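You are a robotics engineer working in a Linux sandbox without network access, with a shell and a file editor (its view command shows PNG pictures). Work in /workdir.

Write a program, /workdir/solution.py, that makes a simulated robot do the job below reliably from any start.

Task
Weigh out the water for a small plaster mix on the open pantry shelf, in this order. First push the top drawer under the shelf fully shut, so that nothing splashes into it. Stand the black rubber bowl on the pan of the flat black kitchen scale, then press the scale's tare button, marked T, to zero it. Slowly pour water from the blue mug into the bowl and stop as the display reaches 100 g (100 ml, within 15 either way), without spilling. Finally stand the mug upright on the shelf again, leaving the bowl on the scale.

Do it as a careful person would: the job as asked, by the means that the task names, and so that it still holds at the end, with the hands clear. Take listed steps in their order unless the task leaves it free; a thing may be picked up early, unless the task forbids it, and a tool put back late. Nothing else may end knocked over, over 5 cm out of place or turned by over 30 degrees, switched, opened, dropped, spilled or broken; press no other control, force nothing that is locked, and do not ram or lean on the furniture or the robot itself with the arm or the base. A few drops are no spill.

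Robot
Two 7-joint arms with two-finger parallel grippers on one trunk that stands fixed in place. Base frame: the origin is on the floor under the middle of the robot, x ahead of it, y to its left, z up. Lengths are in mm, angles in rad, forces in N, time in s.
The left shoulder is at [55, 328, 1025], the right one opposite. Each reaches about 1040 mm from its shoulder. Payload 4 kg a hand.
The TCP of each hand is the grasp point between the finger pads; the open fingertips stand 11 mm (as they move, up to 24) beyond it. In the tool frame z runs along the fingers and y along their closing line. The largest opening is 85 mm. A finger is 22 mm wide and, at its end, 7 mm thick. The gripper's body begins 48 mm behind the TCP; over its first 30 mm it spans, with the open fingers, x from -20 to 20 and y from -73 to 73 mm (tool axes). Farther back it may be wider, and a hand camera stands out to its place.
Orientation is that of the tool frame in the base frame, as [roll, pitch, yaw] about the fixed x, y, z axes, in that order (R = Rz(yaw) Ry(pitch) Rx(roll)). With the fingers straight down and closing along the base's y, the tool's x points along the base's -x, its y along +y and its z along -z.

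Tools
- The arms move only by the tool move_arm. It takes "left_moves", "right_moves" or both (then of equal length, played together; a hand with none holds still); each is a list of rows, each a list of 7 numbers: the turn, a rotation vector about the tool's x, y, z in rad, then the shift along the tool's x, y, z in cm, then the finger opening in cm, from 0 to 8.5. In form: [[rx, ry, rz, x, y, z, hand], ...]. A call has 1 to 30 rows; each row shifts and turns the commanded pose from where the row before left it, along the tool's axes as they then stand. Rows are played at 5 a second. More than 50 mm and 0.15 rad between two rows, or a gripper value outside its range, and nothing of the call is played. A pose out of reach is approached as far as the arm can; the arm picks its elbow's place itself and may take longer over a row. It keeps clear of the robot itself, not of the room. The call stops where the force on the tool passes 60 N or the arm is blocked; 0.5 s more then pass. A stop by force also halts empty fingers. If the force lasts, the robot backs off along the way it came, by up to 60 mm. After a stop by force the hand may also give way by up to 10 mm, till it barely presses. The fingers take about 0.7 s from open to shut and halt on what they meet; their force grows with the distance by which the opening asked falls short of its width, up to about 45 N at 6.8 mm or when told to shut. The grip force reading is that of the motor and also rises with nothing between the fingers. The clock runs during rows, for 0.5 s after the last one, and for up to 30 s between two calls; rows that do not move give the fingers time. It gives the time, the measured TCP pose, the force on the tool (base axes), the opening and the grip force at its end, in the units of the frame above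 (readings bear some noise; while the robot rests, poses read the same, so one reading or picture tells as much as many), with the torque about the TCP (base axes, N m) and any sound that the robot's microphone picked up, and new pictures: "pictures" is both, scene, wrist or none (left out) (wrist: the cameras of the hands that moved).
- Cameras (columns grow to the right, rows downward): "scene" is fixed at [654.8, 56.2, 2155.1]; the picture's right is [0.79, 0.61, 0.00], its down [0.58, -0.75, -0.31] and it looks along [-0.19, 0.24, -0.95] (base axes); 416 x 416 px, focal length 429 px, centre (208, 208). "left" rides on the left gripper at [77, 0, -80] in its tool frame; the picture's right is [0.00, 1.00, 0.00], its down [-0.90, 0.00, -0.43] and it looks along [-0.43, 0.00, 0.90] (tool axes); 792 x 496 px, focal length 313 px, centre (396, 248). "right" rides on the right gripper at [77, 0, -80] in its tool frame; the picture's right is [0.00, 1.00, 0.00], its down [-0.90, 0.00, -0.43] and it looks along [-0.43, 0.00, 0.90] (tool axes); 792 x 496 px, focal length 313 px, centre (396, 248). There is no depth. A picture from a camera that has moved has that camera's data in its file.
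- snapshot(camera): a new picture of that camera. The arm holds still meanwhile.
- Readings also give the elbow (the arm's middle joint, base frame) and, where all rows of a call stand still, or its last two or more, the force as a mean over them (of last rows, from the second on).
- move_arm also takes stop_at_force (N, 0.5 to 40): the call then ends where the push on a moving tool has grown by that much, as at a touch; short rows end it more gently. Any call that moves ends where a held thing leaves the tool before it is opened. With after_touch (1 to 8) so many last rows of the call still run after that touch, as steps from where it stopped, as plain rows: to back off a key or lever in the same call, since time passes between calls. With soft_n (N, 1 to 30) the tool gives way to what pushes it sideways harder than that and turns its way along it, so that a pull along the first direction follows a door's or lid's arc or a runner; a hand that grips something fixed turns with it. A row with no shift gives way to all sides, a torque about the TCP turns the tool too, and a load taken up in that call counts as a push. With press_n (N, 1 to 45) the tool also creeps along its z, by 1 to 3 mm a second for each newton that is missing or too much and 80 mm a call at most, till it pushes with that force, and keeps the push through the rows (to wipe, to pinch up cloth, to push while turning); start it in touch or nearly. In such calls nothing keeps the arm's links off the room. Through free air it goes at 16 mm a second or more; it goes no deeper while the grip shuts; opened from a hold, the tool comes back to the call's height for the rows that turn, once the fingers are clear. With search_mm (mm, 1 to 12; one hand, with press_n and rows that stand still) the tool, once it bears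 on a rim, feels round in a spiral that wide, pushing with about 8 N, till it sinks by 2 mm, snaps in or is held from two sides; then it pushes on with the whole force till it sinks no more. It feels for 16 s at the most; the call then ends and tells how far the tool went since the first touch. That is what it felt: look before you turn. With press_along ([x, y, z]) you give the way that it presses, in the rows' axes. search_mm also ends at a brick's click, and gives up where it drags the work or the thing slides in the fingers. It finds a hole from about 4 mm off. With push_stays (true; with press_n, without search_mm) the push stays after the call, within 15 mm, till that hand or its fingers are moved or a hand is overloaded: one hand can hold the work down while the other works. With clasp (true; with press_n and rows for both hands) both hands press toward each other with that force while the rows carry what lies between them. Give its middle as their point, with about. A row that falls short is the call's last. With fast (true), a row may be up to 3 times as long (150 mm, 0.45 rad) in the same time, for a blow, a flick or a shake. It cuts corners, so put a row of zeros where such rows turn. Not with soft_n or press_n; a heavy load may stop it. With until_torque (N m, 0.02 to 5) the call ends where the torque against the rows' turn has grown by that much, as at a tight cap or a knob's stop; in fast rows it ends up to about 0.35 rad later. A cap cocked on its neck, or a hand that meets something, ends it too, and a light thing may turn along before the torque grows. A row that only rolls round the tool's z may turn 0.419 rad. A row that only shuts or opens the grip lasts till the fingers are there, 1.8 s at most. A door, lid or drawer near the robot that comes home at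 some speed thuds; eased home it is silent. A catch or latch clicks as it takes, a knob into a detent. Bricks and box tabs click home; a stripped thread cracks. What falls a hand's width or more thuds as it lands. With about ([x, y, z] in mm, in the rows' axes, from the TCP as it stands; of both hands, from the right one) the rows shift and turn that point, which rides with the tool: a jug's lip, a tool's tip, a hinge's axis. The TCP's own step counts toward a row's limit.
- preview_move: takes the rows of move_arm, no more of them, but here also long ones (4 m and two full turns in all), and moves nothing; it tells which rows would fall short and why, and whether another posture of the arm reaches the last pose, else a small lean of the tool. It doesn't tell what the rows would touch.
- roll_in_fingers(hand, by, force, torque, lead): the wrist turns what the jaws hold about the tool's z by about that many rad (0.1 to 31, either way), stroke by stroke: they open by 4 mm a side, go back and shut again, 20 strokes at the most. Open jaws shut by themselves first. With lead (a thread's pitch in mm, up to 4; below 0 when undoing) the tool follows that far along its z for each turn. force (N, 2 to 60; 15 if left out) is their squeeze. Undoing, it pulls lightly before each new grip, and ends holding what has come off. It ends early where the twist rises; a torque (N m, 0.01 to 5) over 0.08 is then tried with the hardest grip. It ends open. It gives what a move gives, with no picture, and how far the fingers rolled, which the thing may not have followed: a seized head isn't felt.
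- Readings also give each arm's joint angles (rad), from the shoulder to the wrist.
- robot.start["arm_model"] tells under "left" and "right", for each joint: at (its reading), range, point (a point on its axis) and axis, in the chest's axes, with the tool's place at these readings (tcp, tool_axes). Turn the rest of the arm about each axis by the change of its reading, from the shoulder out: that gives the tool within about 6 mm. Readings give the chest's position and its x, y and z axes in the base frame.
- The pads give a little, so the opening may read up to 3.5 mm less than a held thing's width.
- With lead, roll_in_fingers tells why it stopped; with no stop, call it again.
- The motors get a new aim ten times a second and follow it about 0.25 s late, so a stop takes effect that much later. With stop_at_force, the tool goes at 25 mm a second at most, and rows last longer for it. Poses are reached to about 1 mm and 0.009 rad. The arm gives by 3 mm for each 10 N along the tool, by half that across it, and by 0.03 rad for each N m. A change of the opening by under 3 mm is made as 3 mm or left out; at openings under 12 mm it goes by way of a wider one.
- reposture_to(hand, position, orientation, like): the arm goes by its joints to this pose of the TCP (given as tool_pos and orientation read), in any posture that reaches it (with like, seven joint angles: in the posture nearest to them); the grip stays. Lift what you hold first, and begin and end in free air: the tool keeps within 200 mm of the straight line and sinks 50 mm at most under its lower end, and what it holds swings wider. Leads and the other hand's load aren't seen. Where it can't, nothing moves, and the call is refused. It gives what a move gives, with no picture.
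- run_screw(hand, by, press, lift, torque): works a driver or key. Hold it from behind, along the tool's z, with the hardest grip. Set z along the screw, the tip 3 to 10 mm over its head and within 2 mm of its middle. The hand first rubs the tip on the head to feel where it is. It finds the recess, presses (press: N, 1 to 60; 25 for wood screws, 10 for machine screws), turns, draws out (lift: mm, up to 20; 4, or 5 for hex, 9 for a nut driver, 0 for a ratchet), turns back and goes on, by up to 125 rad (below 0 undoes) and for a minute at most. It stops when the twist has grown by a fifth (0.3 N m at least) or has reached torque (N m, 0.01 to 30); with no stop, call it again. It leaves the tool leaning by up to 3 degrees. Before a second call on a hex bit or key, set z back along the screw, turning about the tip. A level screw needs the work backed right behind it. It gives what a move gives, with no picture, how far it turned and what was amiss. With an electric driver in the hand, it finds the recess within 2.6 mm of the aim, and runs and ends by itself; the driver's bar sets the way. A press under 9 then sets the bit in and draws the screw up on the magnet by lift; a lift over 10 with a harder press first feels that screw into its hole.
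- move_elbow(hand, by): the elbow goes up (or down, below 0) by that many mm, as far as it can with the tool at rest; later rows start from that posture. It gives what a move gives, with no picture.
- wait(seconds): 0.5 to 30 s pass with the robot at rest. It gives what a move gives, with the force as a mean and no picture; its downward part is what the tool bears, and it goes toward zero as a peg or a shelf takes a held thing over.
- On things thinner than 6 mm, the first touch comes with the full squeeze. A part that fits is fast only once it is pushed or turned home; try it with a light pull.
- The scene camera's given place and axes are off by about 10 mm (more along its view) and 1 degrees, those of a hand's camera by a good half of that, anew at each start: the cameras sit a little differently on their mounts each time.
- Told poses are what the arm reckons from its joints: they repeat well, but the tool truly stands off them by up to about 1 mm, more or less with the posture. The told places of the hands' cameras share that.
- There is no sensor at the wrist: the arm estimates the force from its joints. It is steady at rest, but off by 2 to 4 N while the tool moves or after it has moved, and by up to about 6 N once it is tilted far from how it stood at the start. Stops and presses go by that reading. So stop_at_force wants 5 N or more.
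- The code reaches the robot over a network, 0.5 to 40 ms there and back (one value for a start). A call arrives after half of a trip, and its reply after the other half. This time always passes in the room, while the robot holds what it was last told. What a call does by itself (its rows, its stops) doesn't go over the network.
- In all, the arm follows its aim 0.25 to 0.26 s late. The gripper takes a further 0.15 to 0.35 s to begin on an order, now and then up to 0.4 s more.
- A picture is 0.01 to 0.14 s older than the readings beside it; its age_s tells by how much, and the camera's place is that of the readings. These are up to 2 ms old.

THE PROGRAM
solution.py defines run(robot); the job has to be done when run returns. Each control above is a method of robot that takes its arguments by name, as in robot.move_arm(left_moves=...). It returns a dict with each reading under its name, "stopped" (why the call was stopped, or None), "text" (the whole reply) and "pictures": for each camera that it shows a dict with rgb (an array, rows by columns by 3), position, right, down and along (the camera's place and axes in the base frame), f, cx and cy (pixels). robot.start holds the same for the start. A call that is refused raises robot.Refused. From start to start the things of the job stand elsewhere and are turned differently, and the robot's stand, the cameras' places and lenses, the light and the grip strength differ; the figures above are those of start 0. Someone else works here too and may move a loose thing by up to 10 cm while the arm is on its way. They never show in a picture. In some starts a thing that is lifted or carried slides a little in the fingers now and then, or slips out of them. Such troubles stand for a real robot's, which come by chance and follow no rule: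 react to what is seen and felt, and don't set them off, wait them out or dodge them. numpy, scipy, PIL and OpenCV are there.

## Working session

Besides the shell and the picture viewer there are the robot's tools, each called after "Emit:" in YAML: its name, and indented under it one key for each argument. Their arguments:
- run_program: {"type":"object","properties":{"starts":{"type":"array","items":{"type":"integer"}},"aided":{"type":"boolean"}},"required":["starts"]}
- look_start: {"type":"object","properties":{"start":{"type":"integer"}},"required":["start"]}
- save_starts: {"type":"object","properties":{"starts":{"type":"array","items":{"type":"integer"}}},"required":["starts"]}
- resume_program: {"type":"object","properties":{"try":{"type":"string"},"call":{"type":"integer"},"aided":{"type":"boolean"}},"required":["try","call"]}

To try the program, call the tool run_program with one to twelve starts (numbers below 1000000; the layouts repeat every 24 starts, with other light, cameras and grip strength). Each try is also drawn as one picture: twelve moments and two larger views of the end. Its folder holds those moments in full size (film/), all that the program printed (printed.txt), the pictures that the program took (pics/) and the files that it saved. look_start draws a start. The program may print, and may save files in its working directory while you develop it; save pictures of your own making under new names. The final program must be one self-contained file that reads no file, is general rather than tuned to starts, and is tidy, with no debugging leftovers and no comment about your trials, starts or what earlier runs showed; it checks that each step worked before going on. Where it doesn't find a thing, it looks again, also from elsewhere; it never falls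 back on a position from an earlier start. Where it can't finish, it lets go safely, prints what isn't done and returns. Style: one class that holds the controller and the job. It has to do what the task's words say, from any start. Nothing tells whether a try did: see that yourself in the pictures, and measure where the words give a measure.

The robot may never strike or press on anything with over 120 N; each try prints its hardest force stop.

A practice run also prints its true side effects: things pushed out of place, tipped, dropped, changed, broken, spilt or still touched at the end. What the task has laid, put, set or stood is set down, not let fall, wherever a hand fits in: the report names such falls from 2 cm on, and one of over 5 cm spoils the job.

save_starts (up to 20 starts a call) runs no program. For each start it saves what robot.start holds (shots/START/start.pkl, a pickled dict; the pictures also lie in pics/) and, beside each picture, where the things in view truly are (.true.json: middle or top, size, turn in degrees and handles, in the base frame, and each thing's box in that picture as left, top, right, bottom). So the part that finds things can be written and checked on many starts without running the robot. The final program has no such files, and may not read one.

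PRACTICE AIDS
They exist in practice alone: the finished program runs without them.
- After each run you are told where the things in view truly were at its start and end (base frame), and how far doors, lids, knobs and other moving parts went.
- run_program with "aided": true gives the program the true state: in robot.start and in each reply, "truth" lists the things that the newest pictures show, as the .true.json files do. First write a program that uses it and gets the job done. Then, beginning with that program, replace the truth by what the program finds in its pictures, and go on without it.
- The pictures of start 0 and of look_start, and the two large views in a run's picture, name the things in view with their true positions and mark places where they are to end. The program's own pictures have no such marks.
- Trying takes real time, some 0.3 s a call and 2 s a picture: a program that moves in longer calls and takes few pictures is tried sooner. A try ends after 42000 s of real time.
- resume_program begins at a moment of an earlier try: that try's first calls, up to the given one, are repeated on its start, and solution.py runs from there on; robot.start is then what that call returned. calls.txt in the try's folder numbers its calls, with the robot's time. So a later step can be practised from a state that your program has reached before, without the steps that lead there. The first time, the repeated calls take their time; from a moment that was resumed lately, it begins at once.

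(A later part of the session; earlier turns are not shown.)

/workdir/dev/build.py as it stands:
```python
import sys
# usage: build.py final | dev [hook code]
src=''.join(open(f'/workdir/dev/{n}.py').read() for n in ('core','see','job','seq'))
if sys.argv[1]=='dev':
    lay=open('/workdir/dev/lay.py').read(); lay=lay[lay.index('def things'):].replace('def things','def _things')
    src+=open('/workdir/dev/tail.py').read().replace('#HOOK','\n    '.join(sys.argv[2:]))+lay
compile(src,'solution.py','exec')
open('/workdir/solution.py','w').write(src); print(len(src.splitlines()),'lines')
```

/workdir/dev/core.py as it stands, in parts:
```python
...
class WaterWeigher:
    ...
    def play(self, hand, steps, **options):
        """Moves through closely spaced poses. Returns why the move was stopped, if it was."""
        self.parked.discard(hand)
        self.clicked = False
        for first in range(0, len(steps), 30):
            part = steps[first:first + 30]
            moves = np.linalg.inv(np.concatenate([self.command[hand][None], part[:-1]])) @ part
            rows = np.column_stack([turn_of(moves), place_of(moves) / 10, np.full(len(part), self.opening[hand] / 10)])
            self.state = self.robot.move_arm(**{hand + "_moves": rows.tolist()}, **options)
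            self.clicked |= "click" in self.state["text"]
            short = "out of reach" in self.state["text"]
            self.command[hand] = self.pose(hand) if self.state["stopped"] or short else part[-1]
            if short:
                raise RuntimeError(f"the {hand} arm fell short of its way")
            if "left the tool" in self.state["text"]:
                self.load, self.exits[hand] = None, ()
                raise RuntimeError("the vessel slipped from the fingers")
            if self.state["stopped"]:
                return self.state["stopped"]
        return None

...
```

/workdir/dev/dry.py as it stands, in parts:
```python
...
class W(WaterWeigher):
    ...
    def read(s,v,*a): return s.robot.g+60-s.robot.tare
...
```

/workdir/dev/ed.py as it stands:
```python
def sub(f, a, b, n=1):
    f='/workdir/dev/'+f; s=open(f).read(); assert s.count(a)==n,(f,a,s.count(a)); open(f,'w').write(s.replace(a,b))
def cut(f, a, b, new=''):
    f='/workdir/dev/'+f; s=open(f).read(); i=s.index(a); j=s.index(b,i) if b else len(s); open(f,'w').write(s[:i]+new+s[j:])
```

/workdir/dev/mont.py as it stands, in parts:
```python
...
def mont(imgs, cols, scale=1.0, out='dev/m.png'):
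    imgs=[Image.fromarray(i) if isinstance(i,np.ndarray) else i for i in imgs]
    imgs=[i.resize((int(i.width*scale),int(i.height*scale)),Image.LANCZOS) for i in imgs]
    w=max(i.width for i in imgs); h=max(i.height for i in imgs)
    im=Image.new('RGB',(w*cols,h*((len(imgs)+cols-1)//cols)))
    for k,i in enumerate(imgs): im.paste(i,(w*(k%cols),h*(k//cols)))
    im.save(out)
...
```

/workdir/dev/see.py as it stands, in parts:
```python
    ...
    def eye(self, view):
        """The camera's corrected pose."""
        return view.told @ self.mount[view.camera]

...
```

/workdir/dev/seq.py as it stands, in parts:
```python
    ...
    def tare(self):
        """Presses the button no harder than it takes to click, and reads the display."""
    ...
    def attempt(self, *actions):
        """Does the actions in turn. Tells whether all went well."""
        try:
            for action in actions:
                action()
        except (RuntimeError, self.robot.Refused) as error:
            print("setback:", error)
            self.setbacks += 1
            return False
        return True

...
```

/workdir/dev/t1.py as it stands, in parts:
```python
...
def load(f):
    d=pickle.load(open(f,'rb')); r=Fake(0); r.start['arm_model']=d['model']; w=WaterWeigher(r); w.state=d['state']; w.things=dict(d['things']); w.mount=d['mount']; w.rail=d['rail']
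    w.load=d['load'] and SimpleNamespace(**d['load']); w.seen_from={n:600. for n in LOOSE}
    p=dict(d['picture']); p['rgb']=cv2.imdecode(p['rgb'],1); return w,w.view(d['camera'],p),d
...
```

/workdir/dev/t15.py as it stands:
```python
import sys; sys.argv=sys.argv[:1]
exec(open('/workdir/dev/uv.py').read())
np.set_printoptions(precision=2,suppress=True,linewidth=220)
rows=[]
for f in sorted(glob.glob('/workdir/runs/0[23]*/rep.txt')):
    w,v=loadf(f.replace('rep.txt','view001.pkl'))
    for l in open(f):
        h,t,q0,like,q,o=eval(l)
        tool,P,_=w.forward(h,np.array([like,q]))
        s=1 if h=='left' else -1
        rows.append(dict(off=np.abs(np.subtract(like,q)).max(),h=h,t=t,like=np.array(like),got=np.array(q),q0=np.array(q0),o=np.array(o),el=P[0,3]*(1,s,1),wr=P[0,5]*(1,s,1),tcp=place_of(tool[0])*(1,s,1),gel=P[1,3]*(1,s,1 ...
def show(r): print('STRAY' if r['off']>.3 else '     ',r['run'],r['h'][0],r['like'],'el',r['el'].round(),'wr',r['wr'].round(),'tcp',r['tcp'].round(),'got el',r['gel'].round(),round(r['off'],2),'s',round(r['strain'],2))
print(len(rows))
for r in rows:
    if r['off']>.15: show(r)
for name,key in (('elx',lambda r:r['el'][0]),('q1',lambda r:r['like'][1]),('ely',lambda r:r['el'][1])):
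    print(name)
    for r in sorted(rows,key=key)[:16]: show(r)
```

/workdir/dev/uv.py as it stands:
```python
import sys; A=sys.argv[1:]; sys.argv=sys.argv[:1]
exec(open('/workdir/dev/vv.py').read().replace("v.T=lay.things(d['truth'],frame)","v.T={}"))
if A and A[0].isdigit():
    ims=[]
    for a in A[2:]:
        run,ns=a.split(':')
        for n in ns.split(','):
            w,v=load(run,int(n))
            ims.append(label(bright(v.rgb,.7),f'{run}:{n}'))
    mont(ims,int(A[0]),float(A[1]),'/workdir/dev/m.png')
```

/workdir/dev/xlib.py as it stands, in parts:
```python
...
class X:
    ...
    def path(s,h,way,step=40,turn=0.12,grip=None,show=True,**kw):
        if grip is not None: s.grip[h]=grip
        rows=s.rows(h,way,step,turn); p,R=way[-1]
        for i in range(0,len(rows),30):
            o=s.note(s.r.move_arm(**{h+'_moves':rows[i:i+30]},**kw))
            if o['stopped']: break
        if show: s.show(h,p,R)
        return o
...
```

View /workdir/dev/m2.png

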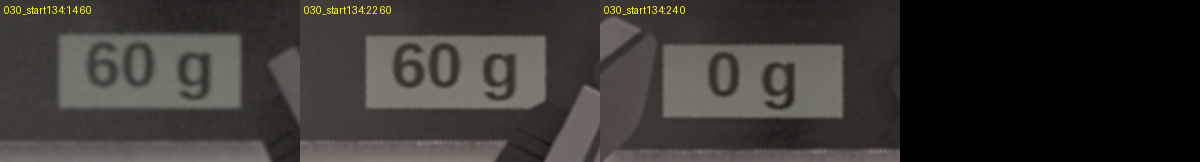

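View /workdir/dev/m.png

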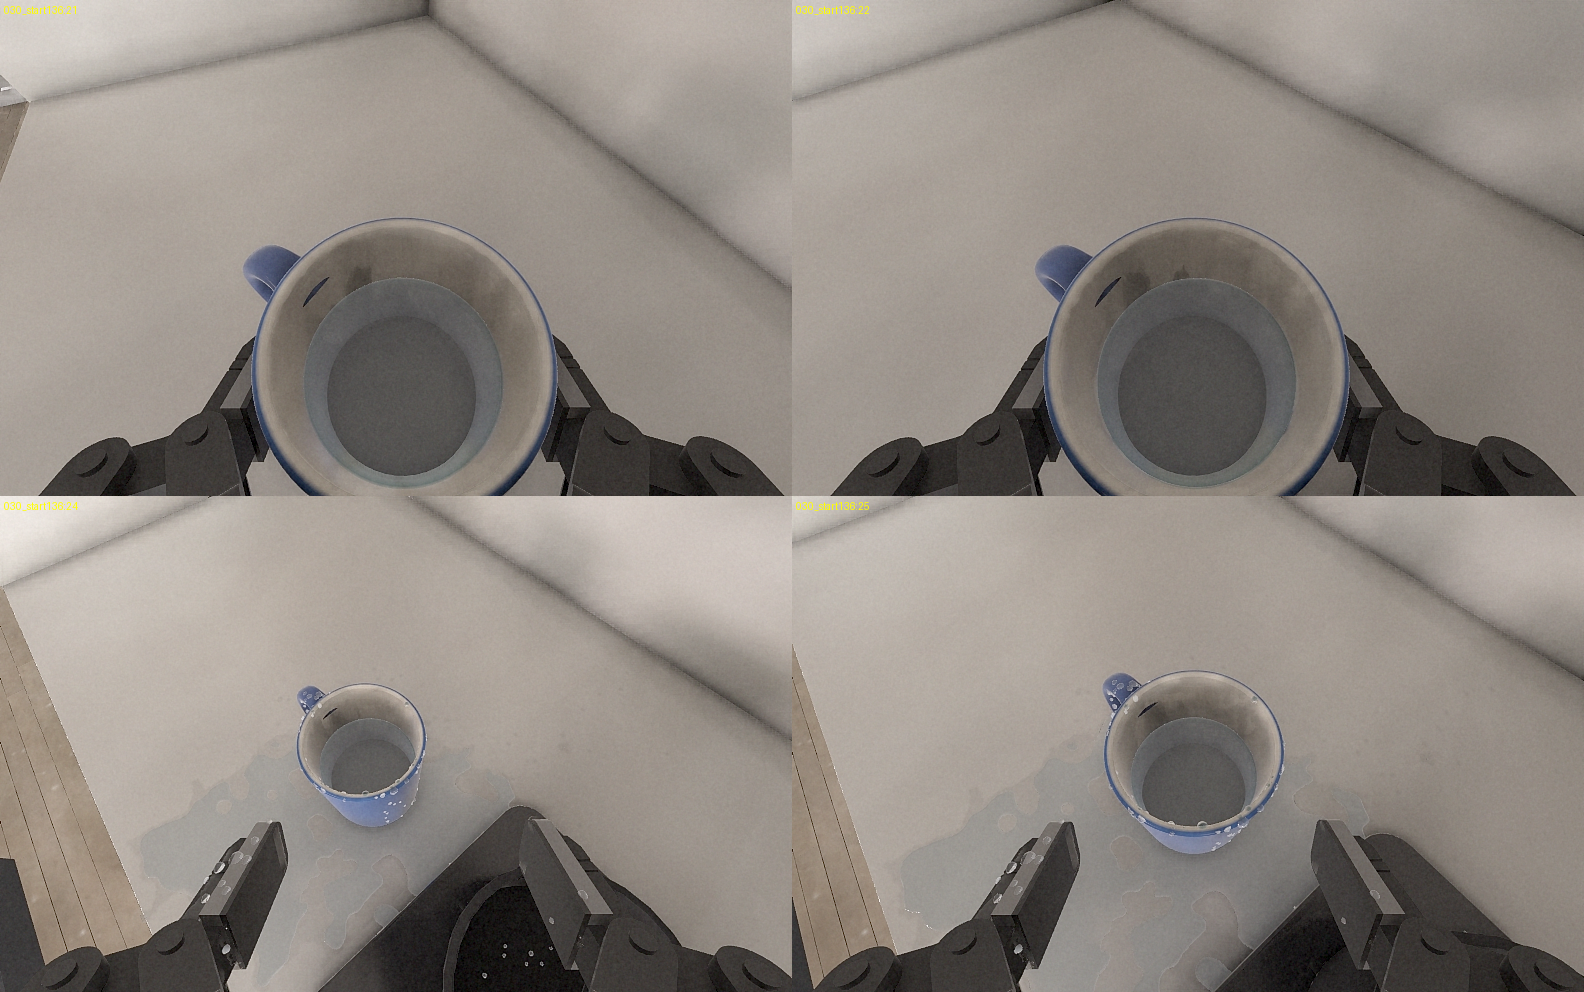

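```bash
cd /workdir; cat > solution.py <<'EOF'
def run(robot):
    print(robot.start["text"][:1500])
    import cv2
    r = robot.snapshot(camera="right")
    cv2.imwrite("after.png", r["pictures"]["right"]["rgb"][..., ::-1])
EOF
```

```text
(no output)
```

Emit:
resume_program:
  try: "030_start136"
  call: 130

```text
start 136: the program ran to its end; ended at 238 s after 1 calls; force stops 0; side effects: spilled 21 ml or g; something was spilt; picture: runs/031_start136/film.png
truly, at the start (base frame, mm): top pantry drawer middle [718.0, 15.0, 805.0], slid to 100.0 (shut 0.0, open 430.0); rubber bowl middle [753.0, -366.0, 1064.0], turned 78.0 degrees; kitchen scale pan top [728.0, -156.0, 1052.0], turned -90.0 degrees; kitchen scale tare button middle [624.0, -211.0, 1053.0], slid to -0.0 (shut 0.0, open 2.0); mug middle [780.0, 91.0, 1081.0], turned 123.0 degrees; pantry shelf top [796.0, 29.0, 1034.0], turned -90.0 degrees; kitchen scale middle [710.0, -156.0, 1043.0], turned -90.0 degrees
truly, at the end (base frame, mm): top pantry drawer middle [818.0, 15.0, 805.0], slid to -0.0 (shut 0.0, open 430.0); rubber bowl middle [732.0, -152.0, 1082.0], turned 116.0 degrees; kitchen scale pan top [728.0, -156.0, 1052.0], turned -90.0 degrees; kitchen scale tare button middle [624.0, -211.0, 1053.0], slid to -0.0 (shut 0.0, open 2.0); mug middle [756.0, 28.0, 1082.0], turned 102.0 degrees; kitchen scale middle [710.0, -156.0, 1043.0], turned -90.0 degrees; hinge plate middle [804.0, -12.0, 769.0], turned 146.0 degrees; hinge plate middle [797.0, -111.0, 769.0], turned 40.0 degrees; hinge plate middle [805.0, 138.0, 769.0], turned -173.0 degrees; hinge plate middle [869.0, -79.0, 769.0], turned -93.0 degrees; hinge plate middle [870.0, 132.0, 769.0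], turned 114.0 degrees
truly, parts that move: top pantry drawer slides from 0 (shut) to 430 (open) mm: 100 at the start, -0 to 100 on the way, -0 at the end; kitchen scale tare button slides from 0 (shut) to 2 (open) mm: -0 at the start, -0 to 1.4 on the way, -0 at the end
time: 238.2
left_tool_pos: [503.5, -100.4, 1166.8]
left_orientation: [3.136, -1.211, -0.438]
left_ft_force: [-2.1, 0.4, 2.3]
left_ft_torque: [-0.06, 0.45, 0.17]
left_grip_width: 85.2
left_grip_force: 0.1
left_joint angles: [1.283, 0.206, 0.3, 1.909, 1.747, 0.489, -2.044]
left_elbow: [90.0, 248.0, 1436.0]
right_tool_pos: [758.5, 7.1, 1173.7]
right_orientation: [3.136, -1.043, 0.875]
right_ft_force: [-1.0, -1.0, 0.0]
right_ft_torque: [0.22, -0.47, 0.27]
right_grip_width: 66.4
right_grip_force: 1.6
right_joint angles: [0.019, 0.625, -0.45, 1.126, -0.487, 0.578, 0.897]
right_elbow: [304.1, -332.0, 1367.9]
right joints allow a turn about the tool's z of: [4.189, -2.967]
chest position: [0.1, -0.1, 1024.9]
chest axes: [[1.0, 0.0, 0.0], [0.0, 1.0, 0.0], [0.0, 0.0, 1.0]]
stopped in row 6 (right hand): the held thing left the tool; the commanded pose is now the measured one
```

```bash
cd /workdir; grep -H "setback" runs/*/printed.txt | sort | uniq -c | cut -c1-170; ls -d runs/0[123]* | wc -l; grep -c "" runs/030*/rep.txt | head -3; sed -i "s#runs/0\[23\]\*#runs/03*#" dev/t15.py; python3 dev/t15.py | sed -n '1,/elx/p'; grep -h REFUSED runs/030*/log.txt | cut -c1-300; grep -H HEARD runs/030*/log.txt
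```

```text
      1 runs/012_start0/printed.txt:[  629|481.1] END setbacks 4
      1 runs/012_start0/printed.txt:setback: the fingers ran against the bowl
      3 runs/012_start0/printed.txt:setback: the scale is not where it was
      1 runs/012_start15/printed.txt:[  344|231.0] END setbacks 1
      1 runs/012_start15/printed.txt:setback: dev stop
      1 runs/012_start3/printed.txt:[  491|321.4] END setbacks 3
      1 runs/012_start3/printed.txt:setback: dev stop
      2 runs/012_start3/printed.txt:setback: the vessel slipped from the fingers
      1 runs/013_start0/printed.txt:[ 2866|283.8] END setbacks 0
      1 runs/013_start1/printed.txt:[ 2929|473.6] END setbacks 2
      2 runs/013_start1/printed.txt:setback: the scale is not ready for pouring
      1 runs/013_start10/printed.txt:[ 3016|474.9] END setbacks 1
      1 runs/013_start10/printed.txt:setback: the scale is not ready for pouring
      1 runs/013_start11/printed.txt:[ 2651|291.3] END setbacks 0
      1 runs/013_start13/printed.txt:[ 2845|320.5] END setbacks 1
      1 runs/013_start13/printed.txt:setback: it found no way there; nothing moved
      1 runs/013_start23/printed.txt:[ 2861|286.8] END setbacks 0
      1 runs/013_start4/printed.txt:[ 3068|510.0] END setbacks 4
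      1 runs/013_start4/printed.txt:setback: the display can't be read
      3 runs/013_start4/printed.txt:setback: the scale is not ready for pouring
      1 runs/013_start5/printed.txt:[ 3055|331.9] END setbacks 0
      1 runs/013_start6/printed.txt:[  811|327.2] END setbacks 11
     10 runs/013_start6/printed.txt:setback: no way to the mug
      1 runs/013_start6/printed.txt:setback: the vessel slipped from the fingers
      1 runs/013_start7/printed.txt:[ 2980|305.3] END setbacks 0
      1 runs/013_start8/printed.txt:[ 2825|307.9] END setbacks 0
      1 runs/013_start9/printed.txt:[ 3469|445.0] END setbacks 3
      1 runs/013_start9/printed.txt:setback: stopped (right hand): the arm was blocked (hand on something outside); the commanded pose is now the measured one
      1 runs/013_start9/printed.txt:setback: stopped (right hand): the force on the tool passed its limit at 83 N (the readings are from after the stop); the commanded po
      1 runs/013_start9/printed.txt:setback: the scale is not ready for pouring
      1 runs/023_start25/printed.txt:[ 4155|354.3] END setbacks 1
      1 runs/023_start25/printed.txt:setback: the fingers ran against the bowl
      1 runs/023_start28/printed.txt:[ 4563|405.2] END setbacks 1
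      1 runs/023_start28/printed.txt:setback: the display can't be read
      1 runs/023_start29/printed.txt:[ 4373|344.0] END setbacks 0
      1 runs/023_start30/printed.txt:[ 4199|312.4] END setbacks 0
      1 runs/023_start33/printed.txt:[ 4429|325.5] END setbacks 0
      1 runs/023_start34/printed.txt:[ 4284|385.5] END setbacks 0
      1 runs/023_start36/printed.txt:[ 4410|353.1] END setbacks 0
      1 runs/023_start39/printed.txt:[ 4812|301.3] END setbacks 0
      1 runs/023_start40/printed.txt:[ 4333|293.8] END setbacks 1
      1 runs/023_start40/printed.txt:setback: it found no way there; nothing moved
      1 runs/023_start41/printed.txt:[ 4125|304.2] END setbacks 0
      1 runs/023_start44/printed.txt:[ 4712|678.8] END setbacks 7
      1 runs/023_start44/printed.txt:setback: stopped (right hand): the arm was blocked (hand on something outside); the commanded pose is now the measured one
      6 runs/023_start44/printed.txt:setback: the drawer does not go in
      1 runs/023_start46/printed.txt:[ 3931|302.3] END setbacks 1
      1 runs/023_start46/printed.txt:setback: it found no way there; nothing moved
      1 runs/024_start50/printed.txt:setback: not to be found: bowl
      1 runs/024_start55/printed.txt:setback: it found no way there; nothing moved
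      1 runs/024_start56/printed.txt:setback: it found no way there; nothing moved
      1 runs/024_start56/printed.txt:setback: the scale is not ready for pouring
      1 runs/024_start59/printed.txt:setback: it found no way there; nothing moved
      1 runs/024_start67/printed.txt:setback: it found no way there; nothing moved
      1 runs/025_start76/printed.txt:setback: it found no way there; nothing moved
      1 runs/025_start76/printed.txt:setback: the display can't be read
      1 runs/025_start76/printed.txt:setback: the scale is not ready for pouring
      1 runs/025_start77/printed.txt:setback: stopped (right hand): the force on the tool passed its limit at 70 N (the readings are from after the stop); the commanded p
      3 runs/025_start77/printed.txt:setback: the scale is not ready for pouring
      1 runs/025_start82/printed.txt:setback: it found no way there; nothing moved
      1 runs/025_start88/printed.txt:setback: it found no way there; nothing moved
      1 runs/026_start7/printed.txt:setback: it found no way there; nothing moved
      1 runs/026_start94/printed.txt:setback: it found no way there; nothing moved
     15 runs/029_start96/printed.txt:setback: no way to the bowl
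      1 runs/030_start136/printed.txt:setback: the vessel slipped from the fingers
95
runs/030_start120/rep.txt:47
runs/030_start121/rep.txt:42
runs/030_start122/rep.txt:62
698
      030_start120 r [ 0.35 -0.29  0.2   1.92 -0.02  0.04 -0.11] el [ -49.  376. 1429.] wr [ 259.  317. 1406.] tcp [ 562.  264. 1372.] got el [ -48.  378. 1429.] 0.15 s 0.05
      030_start121 l [-2.03  0.08 -2.61  1.49  0.67  0.91 -0.76] el [  31.  350. 1444.] wr [ 287.  173. 1492.] tcp [ 548.  173. 1326.] got el [  36.  354. 1445.] 0.18 s 0.3
      030_start121 r [ 0.48  0.05  0.07  2.   -0.03 -0.04 -0.16] el [  80.  326. 1445.] wr [ 334.  209. 1301.] tcp [ 592.   97. 1172.] got el [  79.  324. 1445.] 0.18 s 0.01
      030_start121 r [ 0.63 -0.29  0.35  2.   -2.23 -0.02  2.08] el [ -31.  404. 1429.] wr [ 263.  303. 1380.] tcp [ 555.  215. 1326.] got el [ -31.  404. 1429.] 0.22 s 0.02
STRAY 030_start122 r [-0.68 -0.57 -0.35  1.89  0.14 -0.05  1.14] el [-123.  190. 1377.] wr [ 169.  284. 1445.] tcp [ 452.  377. 1528.] got el [-139.  330. 1396.] 1.65 s 0.73
      030_start127 r [-0.99  0.03 -1.26  2.13 -0.06  1.02  0.39] el [  55.  341. 1446.] wr [ 308.  261. 1276.] tcp [295. 239. 968.] got el [  54.  336. 1446.] 0.21 s 0.04
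      030_start127 r [-1.91 -0.07 -1.32  1.62 -1.04  1.65  1.85] el [  62.  293. 1444.] wr [ 327.  463. 1435.] tcp [ 444.  235. 1262.] got el [  55.  303. 1445.] 0.17 s 0.03
STRAY 030_start129 r [ 1.01 -0.92  1.12  1.58 -1.86  0.24  1.87] el [-109.  613. 1286.] wr [ 175.  687. 1398.] tcp [ 434.  725. 1564.] got el [ -40.  456. 1414.] 0.66 s 0.57
      030_start141 r [ 0.66 -0.01  0.32  1.81  0.88  1.51 -1.18] el [  61.  337. 1446.] wr [ 347.  227. 1375.] tcp [ 401.  460. 1178.] got el [  60.  336. 1446.] 0.29 s 0.0
elx
[  192|105.1]   REFUSED right [-0.52  0.02 -1.37  2.24 -0.11  0.73  0.55] -> [-1.21 -0.19 -1.84  2.34  0.41  1.4   0.52] other [ 0.14 -0.36  0.73  1.63  0.75  0.84 -0.58] it found no way there; nothing moved
[  323|164.7]   REFUSED right [ 0.96 -0.09  1.99  1.66 -1.06  1.51  1.11] -> [ 1.52 -0.71  1.61  1.68 -0.95  1.81  1.33] other [-0.28 -0.26  0.56  1.88  0.58  0.48 -0.52] it found no way there; nothing moved
```

```bash
cd /workdir; cat > /tmp/e.py <<'EOF'
exec(open('/workdir/dev/ed.py').read())
sub('core.py','"the vessel slipped from the fingers"','"the vessel slipped from the fingers; any water in it may have splashed out"')
sub('seq.py','except (RuntimeError, self.robot.Refused) as error:','except (RuntimeError, ValueError, self.robot.Refused) as error:')
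EOF
python3 /tmp/e.py; python3 dev/build.py final; awk 'length>120' solution.py; python3 -m pyflakes solution.py 2>&1 | head; grep -n -i -E "open\(|pickle|truth|debug|trial|start [0-9]|run [0-9]" solution.py; grep -n "#" solution.py | grep -v '"#\|# g' | cut -c1-140; timeout 500 python3 dev/dry.py -n 0 10 12 | cut -c1-250; cp solution.py dev/final_1.py
```

```text
1492 lines
python3.13: No module named pyflakes
24:# The top rail of the drawer's front in the bay's frame: two heights, and its depth when shut.
31:# The middle line of each vessel's wall: radius at the foot, radius at the rim, height, half thickness.
39:# Edges of one open finger's pad in the tool frame, the darker side on their left.
44:# The room that a plan leaves round each kind of obstacle.
46:# The cost from which on a way is out of the question.
49:# For finding each thing: the first search's reach, the thing's radius and its edges' full contrast.
52:# What may stand between a camera and each thing.
55:# The middle lines of the display's bold letters, in hundredths of the font's size.
74:# The two grips: the fingers' opening, how far back and up they start, and the least and most width of a good hold.
79:# How far the mug's lip stands past the bowl's middle, by degrees of tilt; slow water curls back under it.
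82:# How far round the mug's rim the pouring lip may lie from the line of the fingers.
246:    # ---- The arms as the planner knows them ----
331:    # ---- Clearance ----
396:    # ---- Planning ----
473:    # ---- Moving ----
574:    # ---- Seeing ----
893:    # ---- Ways for the steps of the job ----
1084:    # ---- Handling things ----
1183:            # A finger that rose at once could hook the handle.
1221:    # ---- Finding the things ----
1276:    # ---- The steps of the job ----
===== 0
the display last showed 104 g
draw:r1.3 bowl:l2.7 bowl:l2.7 tare:l1.3 tare:l1.1 pour:l6.8(4s) pour:l6.5 watc:r3.6@230 carr:l5.5 | setbacks 0 calls 133 t 259 wall 78 robot 86 strain 0.5 cpu 16 
===== 10
the display last showed 100 g
draw:r1.5 D3/0.3/0.3 D3/0.2/0.0 bowl:l2.8 bowl:l2.5 tare:r1.3 tare:r1.0 pour:NONE mug_:l7.2 mug_:l7.1 pour:l12.5 pour:l11.9 watc:r4.0@280 carr:l6.9 | setbacks 0 calls 167 t 316 wall 17 robot 53 strain 0.6 cpu 12 
===== 12
the display last showed 103 g
draw:l1.0 bowl:l5.3 bowl:l5.3 tare:l1.1 tare:l0.9 pour:l14.3 D3/0.1/0.1 pour:l13.8 watc:r4.0@280 carr:l8.1 | setbacks 0 calls 138 t 273 wall 33 robot 73 strain 0.4 cpu 8 
```

Emit:
run_program:
  starts: [148,149,150,152,154,156,159,162,163,164,166,167]

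```text
start 148: the program ran to its end; ended at 335 s after 212 calls; force stops 0; side effects: none; picture: runs/032_start148/film.png
truly, at the start (base frame, mm): top pantry drawer middle [718.0, 65.0, 805.0], slid to 100.0 (shut 0.0, open 430.0); rubber bowl middle [775.0, -295.0, 1064.0], turned -156.0 degrees; kitchen scale pan top [728.0, -115.0, 1052.0], turned -90.0 degrees; mug middle [683.0, 153.0, 1081.0], turned -168.0 degrees; pantry shelf top [796.0, 79.0, 1034.0], turned -90.0 degrees; kitchen scale middle [710.0, -115.0, 1043.0], turned -90.0 degrees
truly, at the end (base frame, mm): rubber bowl middle [728.0, -119.0, 1082.0], turned -128.0 degrees; kitchen scale pan top [728.0, -115.0, 1052.0], turned -90.0 degrees; kitchen scale tare button middle [624.0, -170.0, 1053.0], slid to -0.0 (shut 0.0, open 2.0); mug middle [684.0, 153.0, 1081.0], turned -169.0 degrees; pantry shelf top [796.0, 79.0, 1034.0], turned -90.0 degrees
truly, parts that move: top pantry drawer slides from 0 (shut) to 430 (open) mm: 100 at the start, -0 to 100 on the way, -0 at the end; kitchen scale tare button slides from 0 (shut) to 2 (open) mm: -0 at the start, -0 to 1 on the way, -0 at the end
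the display last showed 97 g

start 149: the program ran to its end; ended at 357 s after 236 calls; force stops 0; side effects: none; picture: runs/032_start149/film.png
truly, at the start (base frame, mm): top pantry drawer middle [718.0, 15.0, 805.0], slid to 100.0 (shut 0.0, open 430.0); rubber bowl middle [784.0, -47.0, 1064.0], turned -169.0 degrees; kitchen scale pan top [728.0, 149.0, 1052.0], turned -90.0 degrees; mug middle [791.0, 441.0, 1081.0], turned -50.0 degrees; kitchen scale middle [710.0, 149.0, 1043.0], turned -90.0 degrees
truly, at the end (base frame, mm): rubber bowl middle [727.0, 149.0, 1082.0], turned -168.0 degrees; kitchen scale pan top [728.0, 149.0, 1052.0], turned -90.0 degrees; mug middle [762.0, 395.0, 1081.0], turned -56.0 degrees; pantry shelf top [796.0, 29.0, 1034.0], turned -90.0 degrees
truly, parts that move: top pantry drawer slides from 0 (shut) to 430 (open) mm: 100 at the start, -0 to 100 on the way, -0 at the end; kitchen scale tare button slides from 0 (shut) to 2 (open) mm: -0 at the start, -0 to 2 on the way, -0 at the end
the display last showed 97 g

start 150: the program ran to its end; ended at 334 s after 220 calls; force stops 0; side effects: none; picture: runs/032_start150/film.png
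truly, at the start (base frame, mm): top pantry drawer middle [718.0, 15.0, 805.0], slid to 100.0 (shut 0.0, open 430.0); rubber bowl middle [721.0, -205.0, 1064.0], turned -171.0 degrees; kitchen scale pan top [858.0, 30.0, 1052.0], turned -90.0 degrees; mug middle [955.0, 212.0, 1081.0], turned -79.0 degrees; pantry shelf top [796.0, 29.0, 1034.0], turned -90.0 degrees
truly, at the end (base frame, mm): rubber bowl middle [858.0, 35.0, 1082.0], turned -151.0 degrees; kitchen scale pan top [858.0, 30.0, 1052.0], turned -90.0 degrees; mug middle [959.0, 213.0, 1081.0], turned -77.0 degrees; pantry shelf top [796.0, 29.0, 1034.0], turned -90.0 degrees
truly, parts that move: top pantry drawer slides from 0 (shut) to 430 (open) mm: 100 at the start, -0 to 100 on the way, -0 at the end; kitchen scale tare button slides from 0 (shut) to 2 (open) mm: -0 at the start, -0 to 2 on the way, -0 at the end
the display last showed 103 g

start 152: the program ran to its end; ended at 324 s after 212 calls; force stops 0; side effects: none; picture: runs/032_start152/film.png
truly, at the start (base frame, mm): top pantry drawer middle [718.0, 65.0, 805.0], slid to 100.0 (shut 0.0, open 430.0); rubber bowl middle [905.0, -253.0, 1064.0], turned -78.0 degrees; kitchen scale pan top [728.0, -64.0, 1052.0], turned -90.0 degrees; mug middle [878.0, 275.0, 1081.0], turned 142.0 degrees; pantry shelf top [796.0, 79.0, 1034.0], turned -90.0 degrees; kitchen scale middle [710.0, -64.0, 1043.0], turned -90.0 degrees
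truly, at the end (base frame, mm): rubber bowl middle [726.0, -62.0, 1082.0], turned -61.0 degrees; kitchen scale pan top [728.0, -64.0, 1052.0], turned -90.0 degrees; mug middle [886.0, 274.0, 1081.0], turned 144.0 degrees; pantry shelf top [796.0, 79.0, 1034.0], turned -90.0 degrees
truly, parts that move: top pantry drawer slides from 0 (shut) to 430 (open) mm: 100 at the start, -0 to 100 on the way, -0 at the end; kitchen scale tare button slides from 0 (shut) to 2 (open) mm: -0 at the start, -0 to 1.4 on the way, -0 at the end
the display last showed 97 g

start 154: the program ran to its end; ended at 385 s after 241 calls; force stops 0; side effects: none; picture: runs/032_start154/film.png
truly, at the start (base frame, mm): top pantry drawer middle [718.0, 15.0, 805.0], slid to 100.0 (shut 0.0, open 430.0); rubber bowl middle [614.0, -283.0, 1064.0], turned -75.0 degrees; kitchen scale pan top [829.0, 30.0, 1052.0], turned -90.0 degrees; mug middle [799.0, 426.0, 1081.0], turned -153.0 degrees; pantry shelf top [796.0, 29.0, 1034.0], turned -90.0 degrees
truly, at the end (base frame, mm): top pantry drawer middle [818.0, 15.0, 805.0], slid to -0.0 (shut 0.0, open 430.0); rubber bowl middle [833.0, 32.0, 1082.0], turned -49.0 degrees; kitchen scale pan top [829.0, 30.0, 1052.0], turned -90.0 degrees; kitchen scale tare button middle [725.0, -25.0, 1053.0], slid to -0.0 (shut 0.0, open 2.0); mug middle [661.0, 274.0, 1081.0], turned -109.0 degrees; pantry shelf top [796.0, 29.0, 1034.0], turned -90.0 degrees
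truly, parts that move: top pantry drawer slides from 0 (shut) to 430 (open) mm: 100 at the start, 0 to 100 on the way, -0 at the end; kitchen scale tare button slides from 0 (shut) to 2 (open) mm: -0 at the start, -0 to 2 on the way, -0 at the end
the display last showed 99 g

start 156: the program ran to its end; ended at 322 s after 207 calls; force stops 0; side effects: none; picture: runs/032_start156/film.png
truly, at the start (base frame, mm): top pantry drawer middle [768.0, -35.0, 805.0], slid to 100.0 (shut 0.0, open 430.0); rubber bowl middle [779.0, -268.0, 1064.0], turned -80.0 degrees; kitchen scale pan top [778.0, 142.0, 1052.0], turned -90.0 degrees; mug middle [911.0, 423.0, 1081.0], turned 112.0 degrees; pantry shelf top [846.0, -21.0, 1034.0], turned -90.0 degrees; kitchen scale middle [760.0, 142.0, 1043.0], turned -90.0 degrees
truly, at the end (base frame, mm): top pantry drawer middle [868.0, -35.0, 805.0], slid to -0.0 (shut 0.0, open 430.0); rubber bowl middle [781.0, 139.0, 1082.0], turned -82.0 degrees; kitchen scale pan top [778.0, 142.0, 1052.0], turned -90.0 degrees; mug middle [911.0, 424.0, 1081.0], turned 114.0 degrees; pantry shelf top [846.0, -21.0, 1034.0], turned -90.0 degrees
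truly, parts that move: top pantry drawer slides from 0 (shut) to 430 (open) mm: 100 at the start, -0 to 100 on the way, -0 at the end; kitchen scale tare button slides from 0 (shut) to 2 (open) mm: -0 at the start, -0 to 0.7 on the way, -0 at the end
the display last showed 99 g

start 159: the program ran to its end; ended at 297 s after 201 calls; force stops 0; side effects: none; picture: runs/032_start159/film.png
truly, at the start (base frame, mm): top pantry drawer middle [554.0, -532.0, 805.0], slid to 100.0 (shut 0.0, open 430.0); rubber bowl middle [571.0, -844.0, 1064.0], turned -69.0 degrees; kitchen scale pan top [701.0, -658.0, 1052.0], turned -135.0 degrees; mug middle [817.0, -499.0, 1081.0], turned 122.0 degrees; pantry shelf top [619.0, -577.0, 1034.0], turned -135.0 degrees
truly, at the end (base frame, mm): rubber bowl middle [710.0, -653.0, 1082.0], turned -31.0 degrees; kitchen scale pan top [701.0, -658.0, 1052.0], turned -135.0 degrees; kitchen scale tare button middle [588.0, -624.0, 1053.0], slid to -0.0 (shut 0.0, open 2.0); mug middle [817.0, -498.0, 1081.0], turned 123.0 degrees; pantry shelf top [619.0, -577.0, 1034.0], turned -135.0 degrees
truly, parts that move: top pantry drawer slides from 0 (shut) to 430 (open) mm: 100 at the start, 0 to 100 on the way, -0 at the end; kitchen scale tare button slides from 0 (shut) to 2 (open) mm: -0 at the start, -0 to 0.9 on the way, -0 at the end
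the display last showed 98 g

start 162: the program ran to its end; ended at 341 s after 216 calls; force stops 0; side effects: none; picture: runs/032_start162/film.png
truly, at the start (base frame, mm): top pantry drawer middle [718.0, -35.0, 805.0], slid to 100.0 (shut 0.0, open 430.0); rubber bowl middle [721.0, -200.0, 1064.0], turned -100.0 degrees; kitchen scale pan top [728.0, 69.0, 1052.0], turned -90.0 degrees; mug middle [794.0, 405.0, 1081.0], turned -117.0 degrees; pantry shelf top [796.0, -21.0, 1034.0], turned -90.0 degrees; kitchen scale middle [710.0, 69.0, 1043.0], turned -90.0 degrees
truly, at the end (base frame, mm): rubber bowl middle [724.0, 69.0, 1082.0], turned -66.0 degrees; kitchen scale pan top [728.0, 69.0, 1052.0], turned -90.0 degrees; mug middle [794.0, 406.0, 1081.0], turned -117.0 degrees; pantry shelf top [796.0, -21.0, 1034.0], turned -90.0 degrees
truly, parts that move: top pantry drawer slides from 0 (shut) to 430 (open) mm: 100 at the start, 0 to 100 on the way, -0 at the end; kitchen scale tare button slides from 0 (shut) to 2 (open) mm: -0 at the start, -0 to 2 on the way, -0 at the end
the display last showed 100 g

start 163: the program ran to its end; ended at 316 s after 207 calls; force stops 0; side effects: none; picture: runs/032_start163/film.png
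truly, at the start (base frame, mm): top pantry drawer middle [718.0, 15.0, 805.0], slid to 100.0 (shut 0.0, open 430.0); rubber bowl middle [656.0, -290.0, 1064.0], turned -24.0 degrees; kitchen scale pan top [728.0, -85.0, 1052.0], turned -90.0 degrees; mug middle [802.0, 190.0, 1081.0], turned -114.0 degrees; pantry shelf top [796.0, 29.0, 1034.0], turned -90.0 degrees; kitchen scale middle [710.0, -85.0, 1043.0], turned -90.0 degrees
truly, at the end (base frame, mm): rubber bowl middle [727.0, -84.0, 1082.0], turned 22.0 degrees; kitchen scale pan top [728.0, -85.0, 1052.0], turned -90.0 degrees; mug middle [803.0, 193.0, 1081.0], turned -116.0 degrees; pantry shelf top [796.0, 29.0, 1034.0], turned -90.0 degrees
truly, parts that move: top pantry drawer slides from 0 (shut) to 430 (open) mm: 100 at the start, 0 to 100 on the way, -0 at the end; kitchen scale tare button slides from 0 (shut) to 2 (open) mm: -0 at the start, -0 to 1.4 on the way, -0 at the end
the display last showed 96 g

start 164: the program ran to its end; ended at 307 s after 201 calls; force stops 0; side effects: none; picture: runs/032_start164/film.png
truly, at the start (base frame, mm): top pantry drawer middle [768.0, 65.0, 805.0], slid to 100.0 (shut 0.0, open 430.0); rubber bowl middle [815.0, -261.0, 1064.0], turned 27.0 degrees; kitchen scale pan top [778.0, 137.0, 1052.0], turned -90.0 degrees; mug middle [880.0, 466.0, 1081.0], turned 152.0 degrees; pantry shelf top [846.0, 79.0, 1034.0], turned -90.0 degrees; kitchen scale middle [760.0, 137.0, 1043.0], turned -90.0 degrees
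truly, at the end (base frame, mm): rubber bowl middle [778.0, 140.0, 1082.0], turned 72.0 degrees; kitchen scale pan top [778.0, 137.0, 1052.0], turned -90.0 degrees; mug middle [880.0, 465.0, 1081.0], turned 151.0 degrees; pantry shelf top [846.0, 79.0, 1034.0], turned -90.0 degrees
truly, parts that move: top pantry drawer slides from 0 (shut) to 430 (open) mm: 100 at the start, -0 to 100 on the way, -0 at the end; kitchen scale tare button slides from 0 (shut) to 2 (open) mm: -0 at the start, -0 to 2 on the way, -0 at the end
the display last showed 98 g

start 166: the program ran to its end; ended at 338 s after 222 calls; force stops 0; side effects: none; picture: runs/032_start166/film.png
truly, at the start (base frame, mm): top pantry drawer middle [718.0, -85.0, 805.0], slid to 100.0 (shut 0.0, open 430.0); rubber bowl middle [694.0, -277.0, 1064.0], turned 177.0 degrees; kitchen scale pan top [635.0, -70.0, 1052.0], turned -90.0 degrees; kitchen scale tare button middle [531.0, -125.0, 1053.0], slid to -0.0 (shut 0.0, open 2.0); mug middle [621.0, 285.0, 1081.0], turned 53.0 degrees; pantry shelf top [796.0, -71.0, 1034.0], turned -90.0 degrees; kitchen scale middle [617.0, -70.0, 1043.0], turned -90.0 degrees
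truly, at the end (base frame, mm): top pantry drawer middle [818.0, -85.0, 805.0], slid to -0.0 (shut 0.0, open 430.0); rubber bowl middle [638.0, -69.0, 1082.0], turned 175.0 degrees; kitchen scale pan top [635.0, -70.0, 1052.0], turned -90.0 degrees; mug middle [618.0, 286.0, 1081.0], turned 60.0 degrees; pantry shelf top [796.0, -71.0, 1034.0], turned -90.0 degrees
truly, parts that move: top pantry drawer slides from 0 (shut) to 430 (open) mm: 100 at the start, 0 to 100 on the way, -0 at the end; kitchen scale tare button slides from 0 (shut) to 2 (open) mm: -0 at the start, -0 to 1.5 on the way, -0 at the end
the display last showed 99 g

start 167: the program ran to its end; ended at 305 s after 197 calls; force stops 0; side effects: none; picture: runs/032_start167/film.png
truly, at the start (base frame, mm): top pantry drawer middle [532.0, 483.0, 805.0], slid to 100.0 (shut 0.0, open 430.0); rubber bowl middle [721.0, 167.0, 1064.0], turned -101.0 degrees; kitchen scale pan top [605.0, 424.0, 1052.0], turned -45.0 degrees; kitchen scale tare button middle [571.0, 312.0, 1053.0], slid to -0.0 (shut 0.0, open 2.0); mug middle [477.0, 760.0, 1081.0], turned -24.0 degrees; pantry shelf top [577.0, 548.0, 1034.0], turned -45.0 degrees; kitchen scale middle [593.0, 412.0, 1043.0], turned -45.0 degrees; hinge plate middle [604.0, 376.0, 769.0], turned 85.0 degrees
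truly, at the end (base frame, mm): rubber bowl middle [604.0, 423.0, 1082.0], turned -93.0 degrees; kitchen scale pan top [605.0, 424.0, 1052.0], turned -45.0 degrees; mug middle [477.0, 762.0, 1081.0], turned -15.0 degrees; pantry shelf top [577.0, 548.0, 1034.0], turned -45.0 degrees
truly, parts that move: top pantry drawer slides from 0 (shut) to 430 (open) mm: 100 at the start, -0 to 100 on the way, -0 at the end; kitchen scale tare button slides from 0 (shut) to 2 (open) mm: -0 at the start, -0 to 1.2 on the way, -0 at the end
the display last showed 98 g
```

```bash
cd /workdir; cmp solution.py dev/final_1.py && cmp solution.py runs/032_start149/solution.py && echo same; ls runs/032_start149 runs/032_start149/pics | tr '\n' ' '; cat runs/032_*/printed.txt; cat runs/032_start149/pics/$(ls runs/032_start149/pics | grep json | sed -n 8p); cat dev/mont.py
```

```text
same
runs/032_start149: calls.txt film film.png pics printed.txt solution.py  runs/032_start149/pics: 000_left.json 000_left.png 000_right.json 000_right.png 000_scene.json 000_scene.png 026_left.json 026_left.png 038_right.json 038_right.png 043_scene.json 043_scene.png 044_scene.json 044_scene.png 063_scene.json 063_scene.png 073_right.json 073_right.png 078_right.json 078_right.png 086_right.json 086_right.png 094_right.json 094_right.png 102_scene.json 102_scene.png 110_left.json 110_left.png 115_left.json 115_left.png 123_left.json 123_left.png 127_scene.json 127_scene.png 135_left.json 135_left.png 139_left.json 139_left.png 153_left.json 153_left.png 159_scene.json 159_scene.png 166_left.json 166_left.png 170_left.json 170_left.png 184_right.json 184_right.png 186_left.json 186_left.png 188_left.json 188_left.png 190_left.json 190_left.png 192_left.json 192_left.png 194_right.json 194_right.png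 198_right.json 198_right.png 199_left.json 199_left.png 201_right.json 201_right.png 202_left.json 202_left.png 204_right.json 204_right.png 205_left.json 205_left.png 207_right.json 207_right.png 208_left.json 208_left.png 210_right.json 210_right.png 211_left.json 211_left.png 213_right.json 213_right.png 214_left.json 214_left.png 216_right.json 216_right.png 217_left.json 217_left.png 219_right.json 219_right.png 220_left.json 220_left.png 223_right.json 223_right.png 224_left.json 224_left.png 226_right.json 226_right.png 227_left.json 227_left.png 229_right.json 229_right.png 230_left.json 230_left.png 232_right.json 232_right.png 233_left.json 233_left.png 235_right.json 235_right.png 236_left.json 236_left.png 238_right.json 238_right.png 239_left.json 239_left.png 243_right.json 243_right.png 244_left.json 244_left.png 248_left.json 248_left.png 250_left.json 250_left.png 252_left.json 252_left.png 255_left.json 255_left.png 262_left.json 262_left.png 273_scene.json 273_scene.png the display last showed 97 g
the display last showed 97 g
the display last showed 103 g
the display last showed 97 g
the display last showed 99 g
the display last showed 99 g
the display last showed 98 g
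the display last showed 100 g
the display last showed 96 g
the display last showed 98 g
the display last showed 99 g
the display last showed 98 g
{"position": [829.0, -280.2, 2042.2], "right": [0.9027, 0.4303, 0.0], "down": [0.3971, -0.8331, -0.3851], "along": [-0.1657, 0.3476, -0.9229], "f": 374.7, "cx": 208.0, "cy": 208.0, "age_s": 0.023}import pickle, sys, numpy as np
from PIL import Image
def mont(imgs, cols, scale=1.0, out='dev/m.png'):
    imgs=[Image.fromarray(i) if isinstance(i,np.ndarray) else i for i in imgs]
    imgs=[i.resize((int(i.width*scale),int(i.height*scale)),Image.LANCZOS) for i in imgs]
    w=max(i.width for i in imgs); h=max(i.height for i in imgs)
    im=Image.new('RGB',(w*cols,h*((len(imgs)+cols-1)//cols)))
    for k,i in enumerate(imgs): im.paste(i,(w*(k%cols),h*(k//cols)))
    im.save(out)
def st(i): return pickle.load(open(f'/workdir/shots/{i}/start.pkl','rb'))
if __name__=='__main__':
    mont([st(i)['pictures'][c]['rgb'] for i in [2,15,22] for c in ['left','right']],2,1.0,'dev/m.png')
    mont([st(i)['pictures']['scene']['rgb'] for i in [23,1,16,35]],2,2.0,'dev/m2.png')
```

View /workdir/runs/032_start149/film.png

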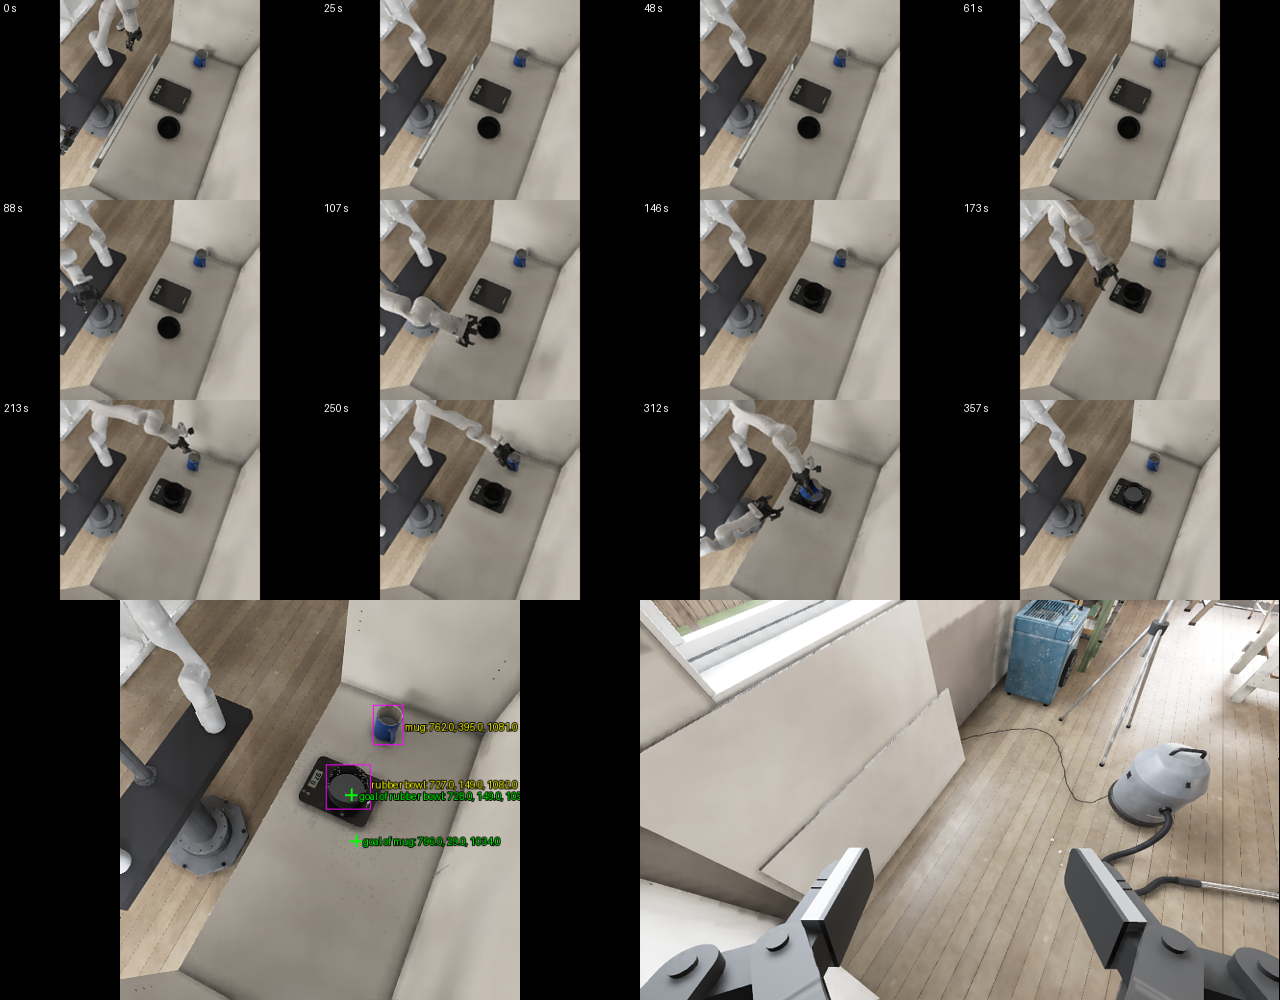

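```bash
cd /workdir; cat > dev/fin.py <<'EOF'
# display crops from a final-build run, using the reported true pan pose: fin.py run start:x,y,yaw ...
import sys,glob,json,cv2,numpy as np
sys.path.insert(0,'/workdir/dev'); from mont import mont
run=sys.argv[1]; ims=[]
def crop(f,c,a):
    j=json.load(open(f[:-4]+'.json')); im=cv2.imread(f)[...,::-1]
    ex,ey=np.array([np.cos(a),np.sin(a),0]),np.array([-np.sin(a),np.cos(a),0]); d=c-104*ey
    u,v=np.meshgrid(np.linspace(-55,55,220),np.linspace(28,-28,112)); P=d+u[...,None]*ex+v[...,None]*ey-j['position']
    z=P@j['along']
    if z.min()<30: return None
    x,y=j['cx']+j['f']*(P@j['right'])/z-.5,j['cy']+j['f']*(P@j['down'])/z-.5
    if not(0<x[56,110]<im.shape[1] and 0<y[56,110]<im.shape[0]): return None
    o=cv2.remap(np.ascontiguousarray(im),np.float32(x),np.float32(y),cv2.INTER_CUBIC); o=np.uint8(255*(o/255)**.7)
    return o
for arg in sys.argv[2:]:
    s,p=arg.split(':'); x,y,yaw=map(float,p.split(',')); c=np.array([x,y,1052.5]); a=np.radians(yaw)
    F=sorted(glob.glob(f'/workdir/runs/{run}_start{s}/pics/*.png')); N=[f.split('/')[-1][:-4] for f in F]
    scenes=[k for k,n in enumerate(N) if 'scene' in n]
    runs=[list(range(p+1,q)) for p,q in zip(scenes,scenes[1:]) if q>p+1]
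    pour=max(runs,key=len); tare=[r for r in runs if len(r)==3 and r[0]<pour[0]]
    hand=N[pour[2]].split('_')[1]; eye=[k for k in pour if hand in N[k]]
    t=tare[0] if tare else [pour[0]]*3
    for k in (t[0],t[2],eye[0],eye[len(eye)*3//4],eye[-1],scenes[-1]):
        o=crop(F[k],c,a); o=np.zeros((112,220,3),np.uint8) if o is None else np.ascontiguousarray(o)
        cv2.putText(o,f'{s}:{N[k]}',(2,11),0,.4,(255,255,0),1); ims.append(o)
mont(ims,6,1.0,'/workdir/dev/m.png')
EOF
python3 dev/fin.py 032 148:728,-115,-90 149:728,149,-90 150:858,30,-90 152:728,-64,-90 154:829,30,-90 156:778,142,-90 159:701,-658,-135 162:728,69,-90 163:728,-85,-90 164:778,137,-90 166:635,-70,-90 167:605,424,-45
python3 -c "
import sys; sys.path.insert(0,'dev')
from mont import mont; from PIL import Image
mont([Image.open(f'runs/032_start149/pics/{n}_left.png') for n in (135,139,153,166)],2,.75,'dev/m2.png')"; sed -n '112,135p' runs/032_start149/calls.txt | tr '\n' ';'
```

```text
112 198.3 s wait;113 198.3 s snapshot;114 199.6 s move_arm;115 202.0 s move_arm;116 203.3 s move_arm;117 204.8 s move_arm;118 206.4 s move_arm;119 207.2 s move_arm;120 209.3 s move_arm;121 210.6 s move_arm;122 212.7 s move_arm;123 214.4 s move_arm;124 215.4 s wait;125 215.5 s snapshot;126 216.8 s move_arm;127 219.6 s reposture_to;128 221.8 s reposture_to;129 224.0 s reposture_to;130 224.0 s snapshot;131 230.3 s reposture_to;132 233.0 s reposture_to;133 234.5 s move_arm;134 235.2 s move_arm;135 236.2 s wait;
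```

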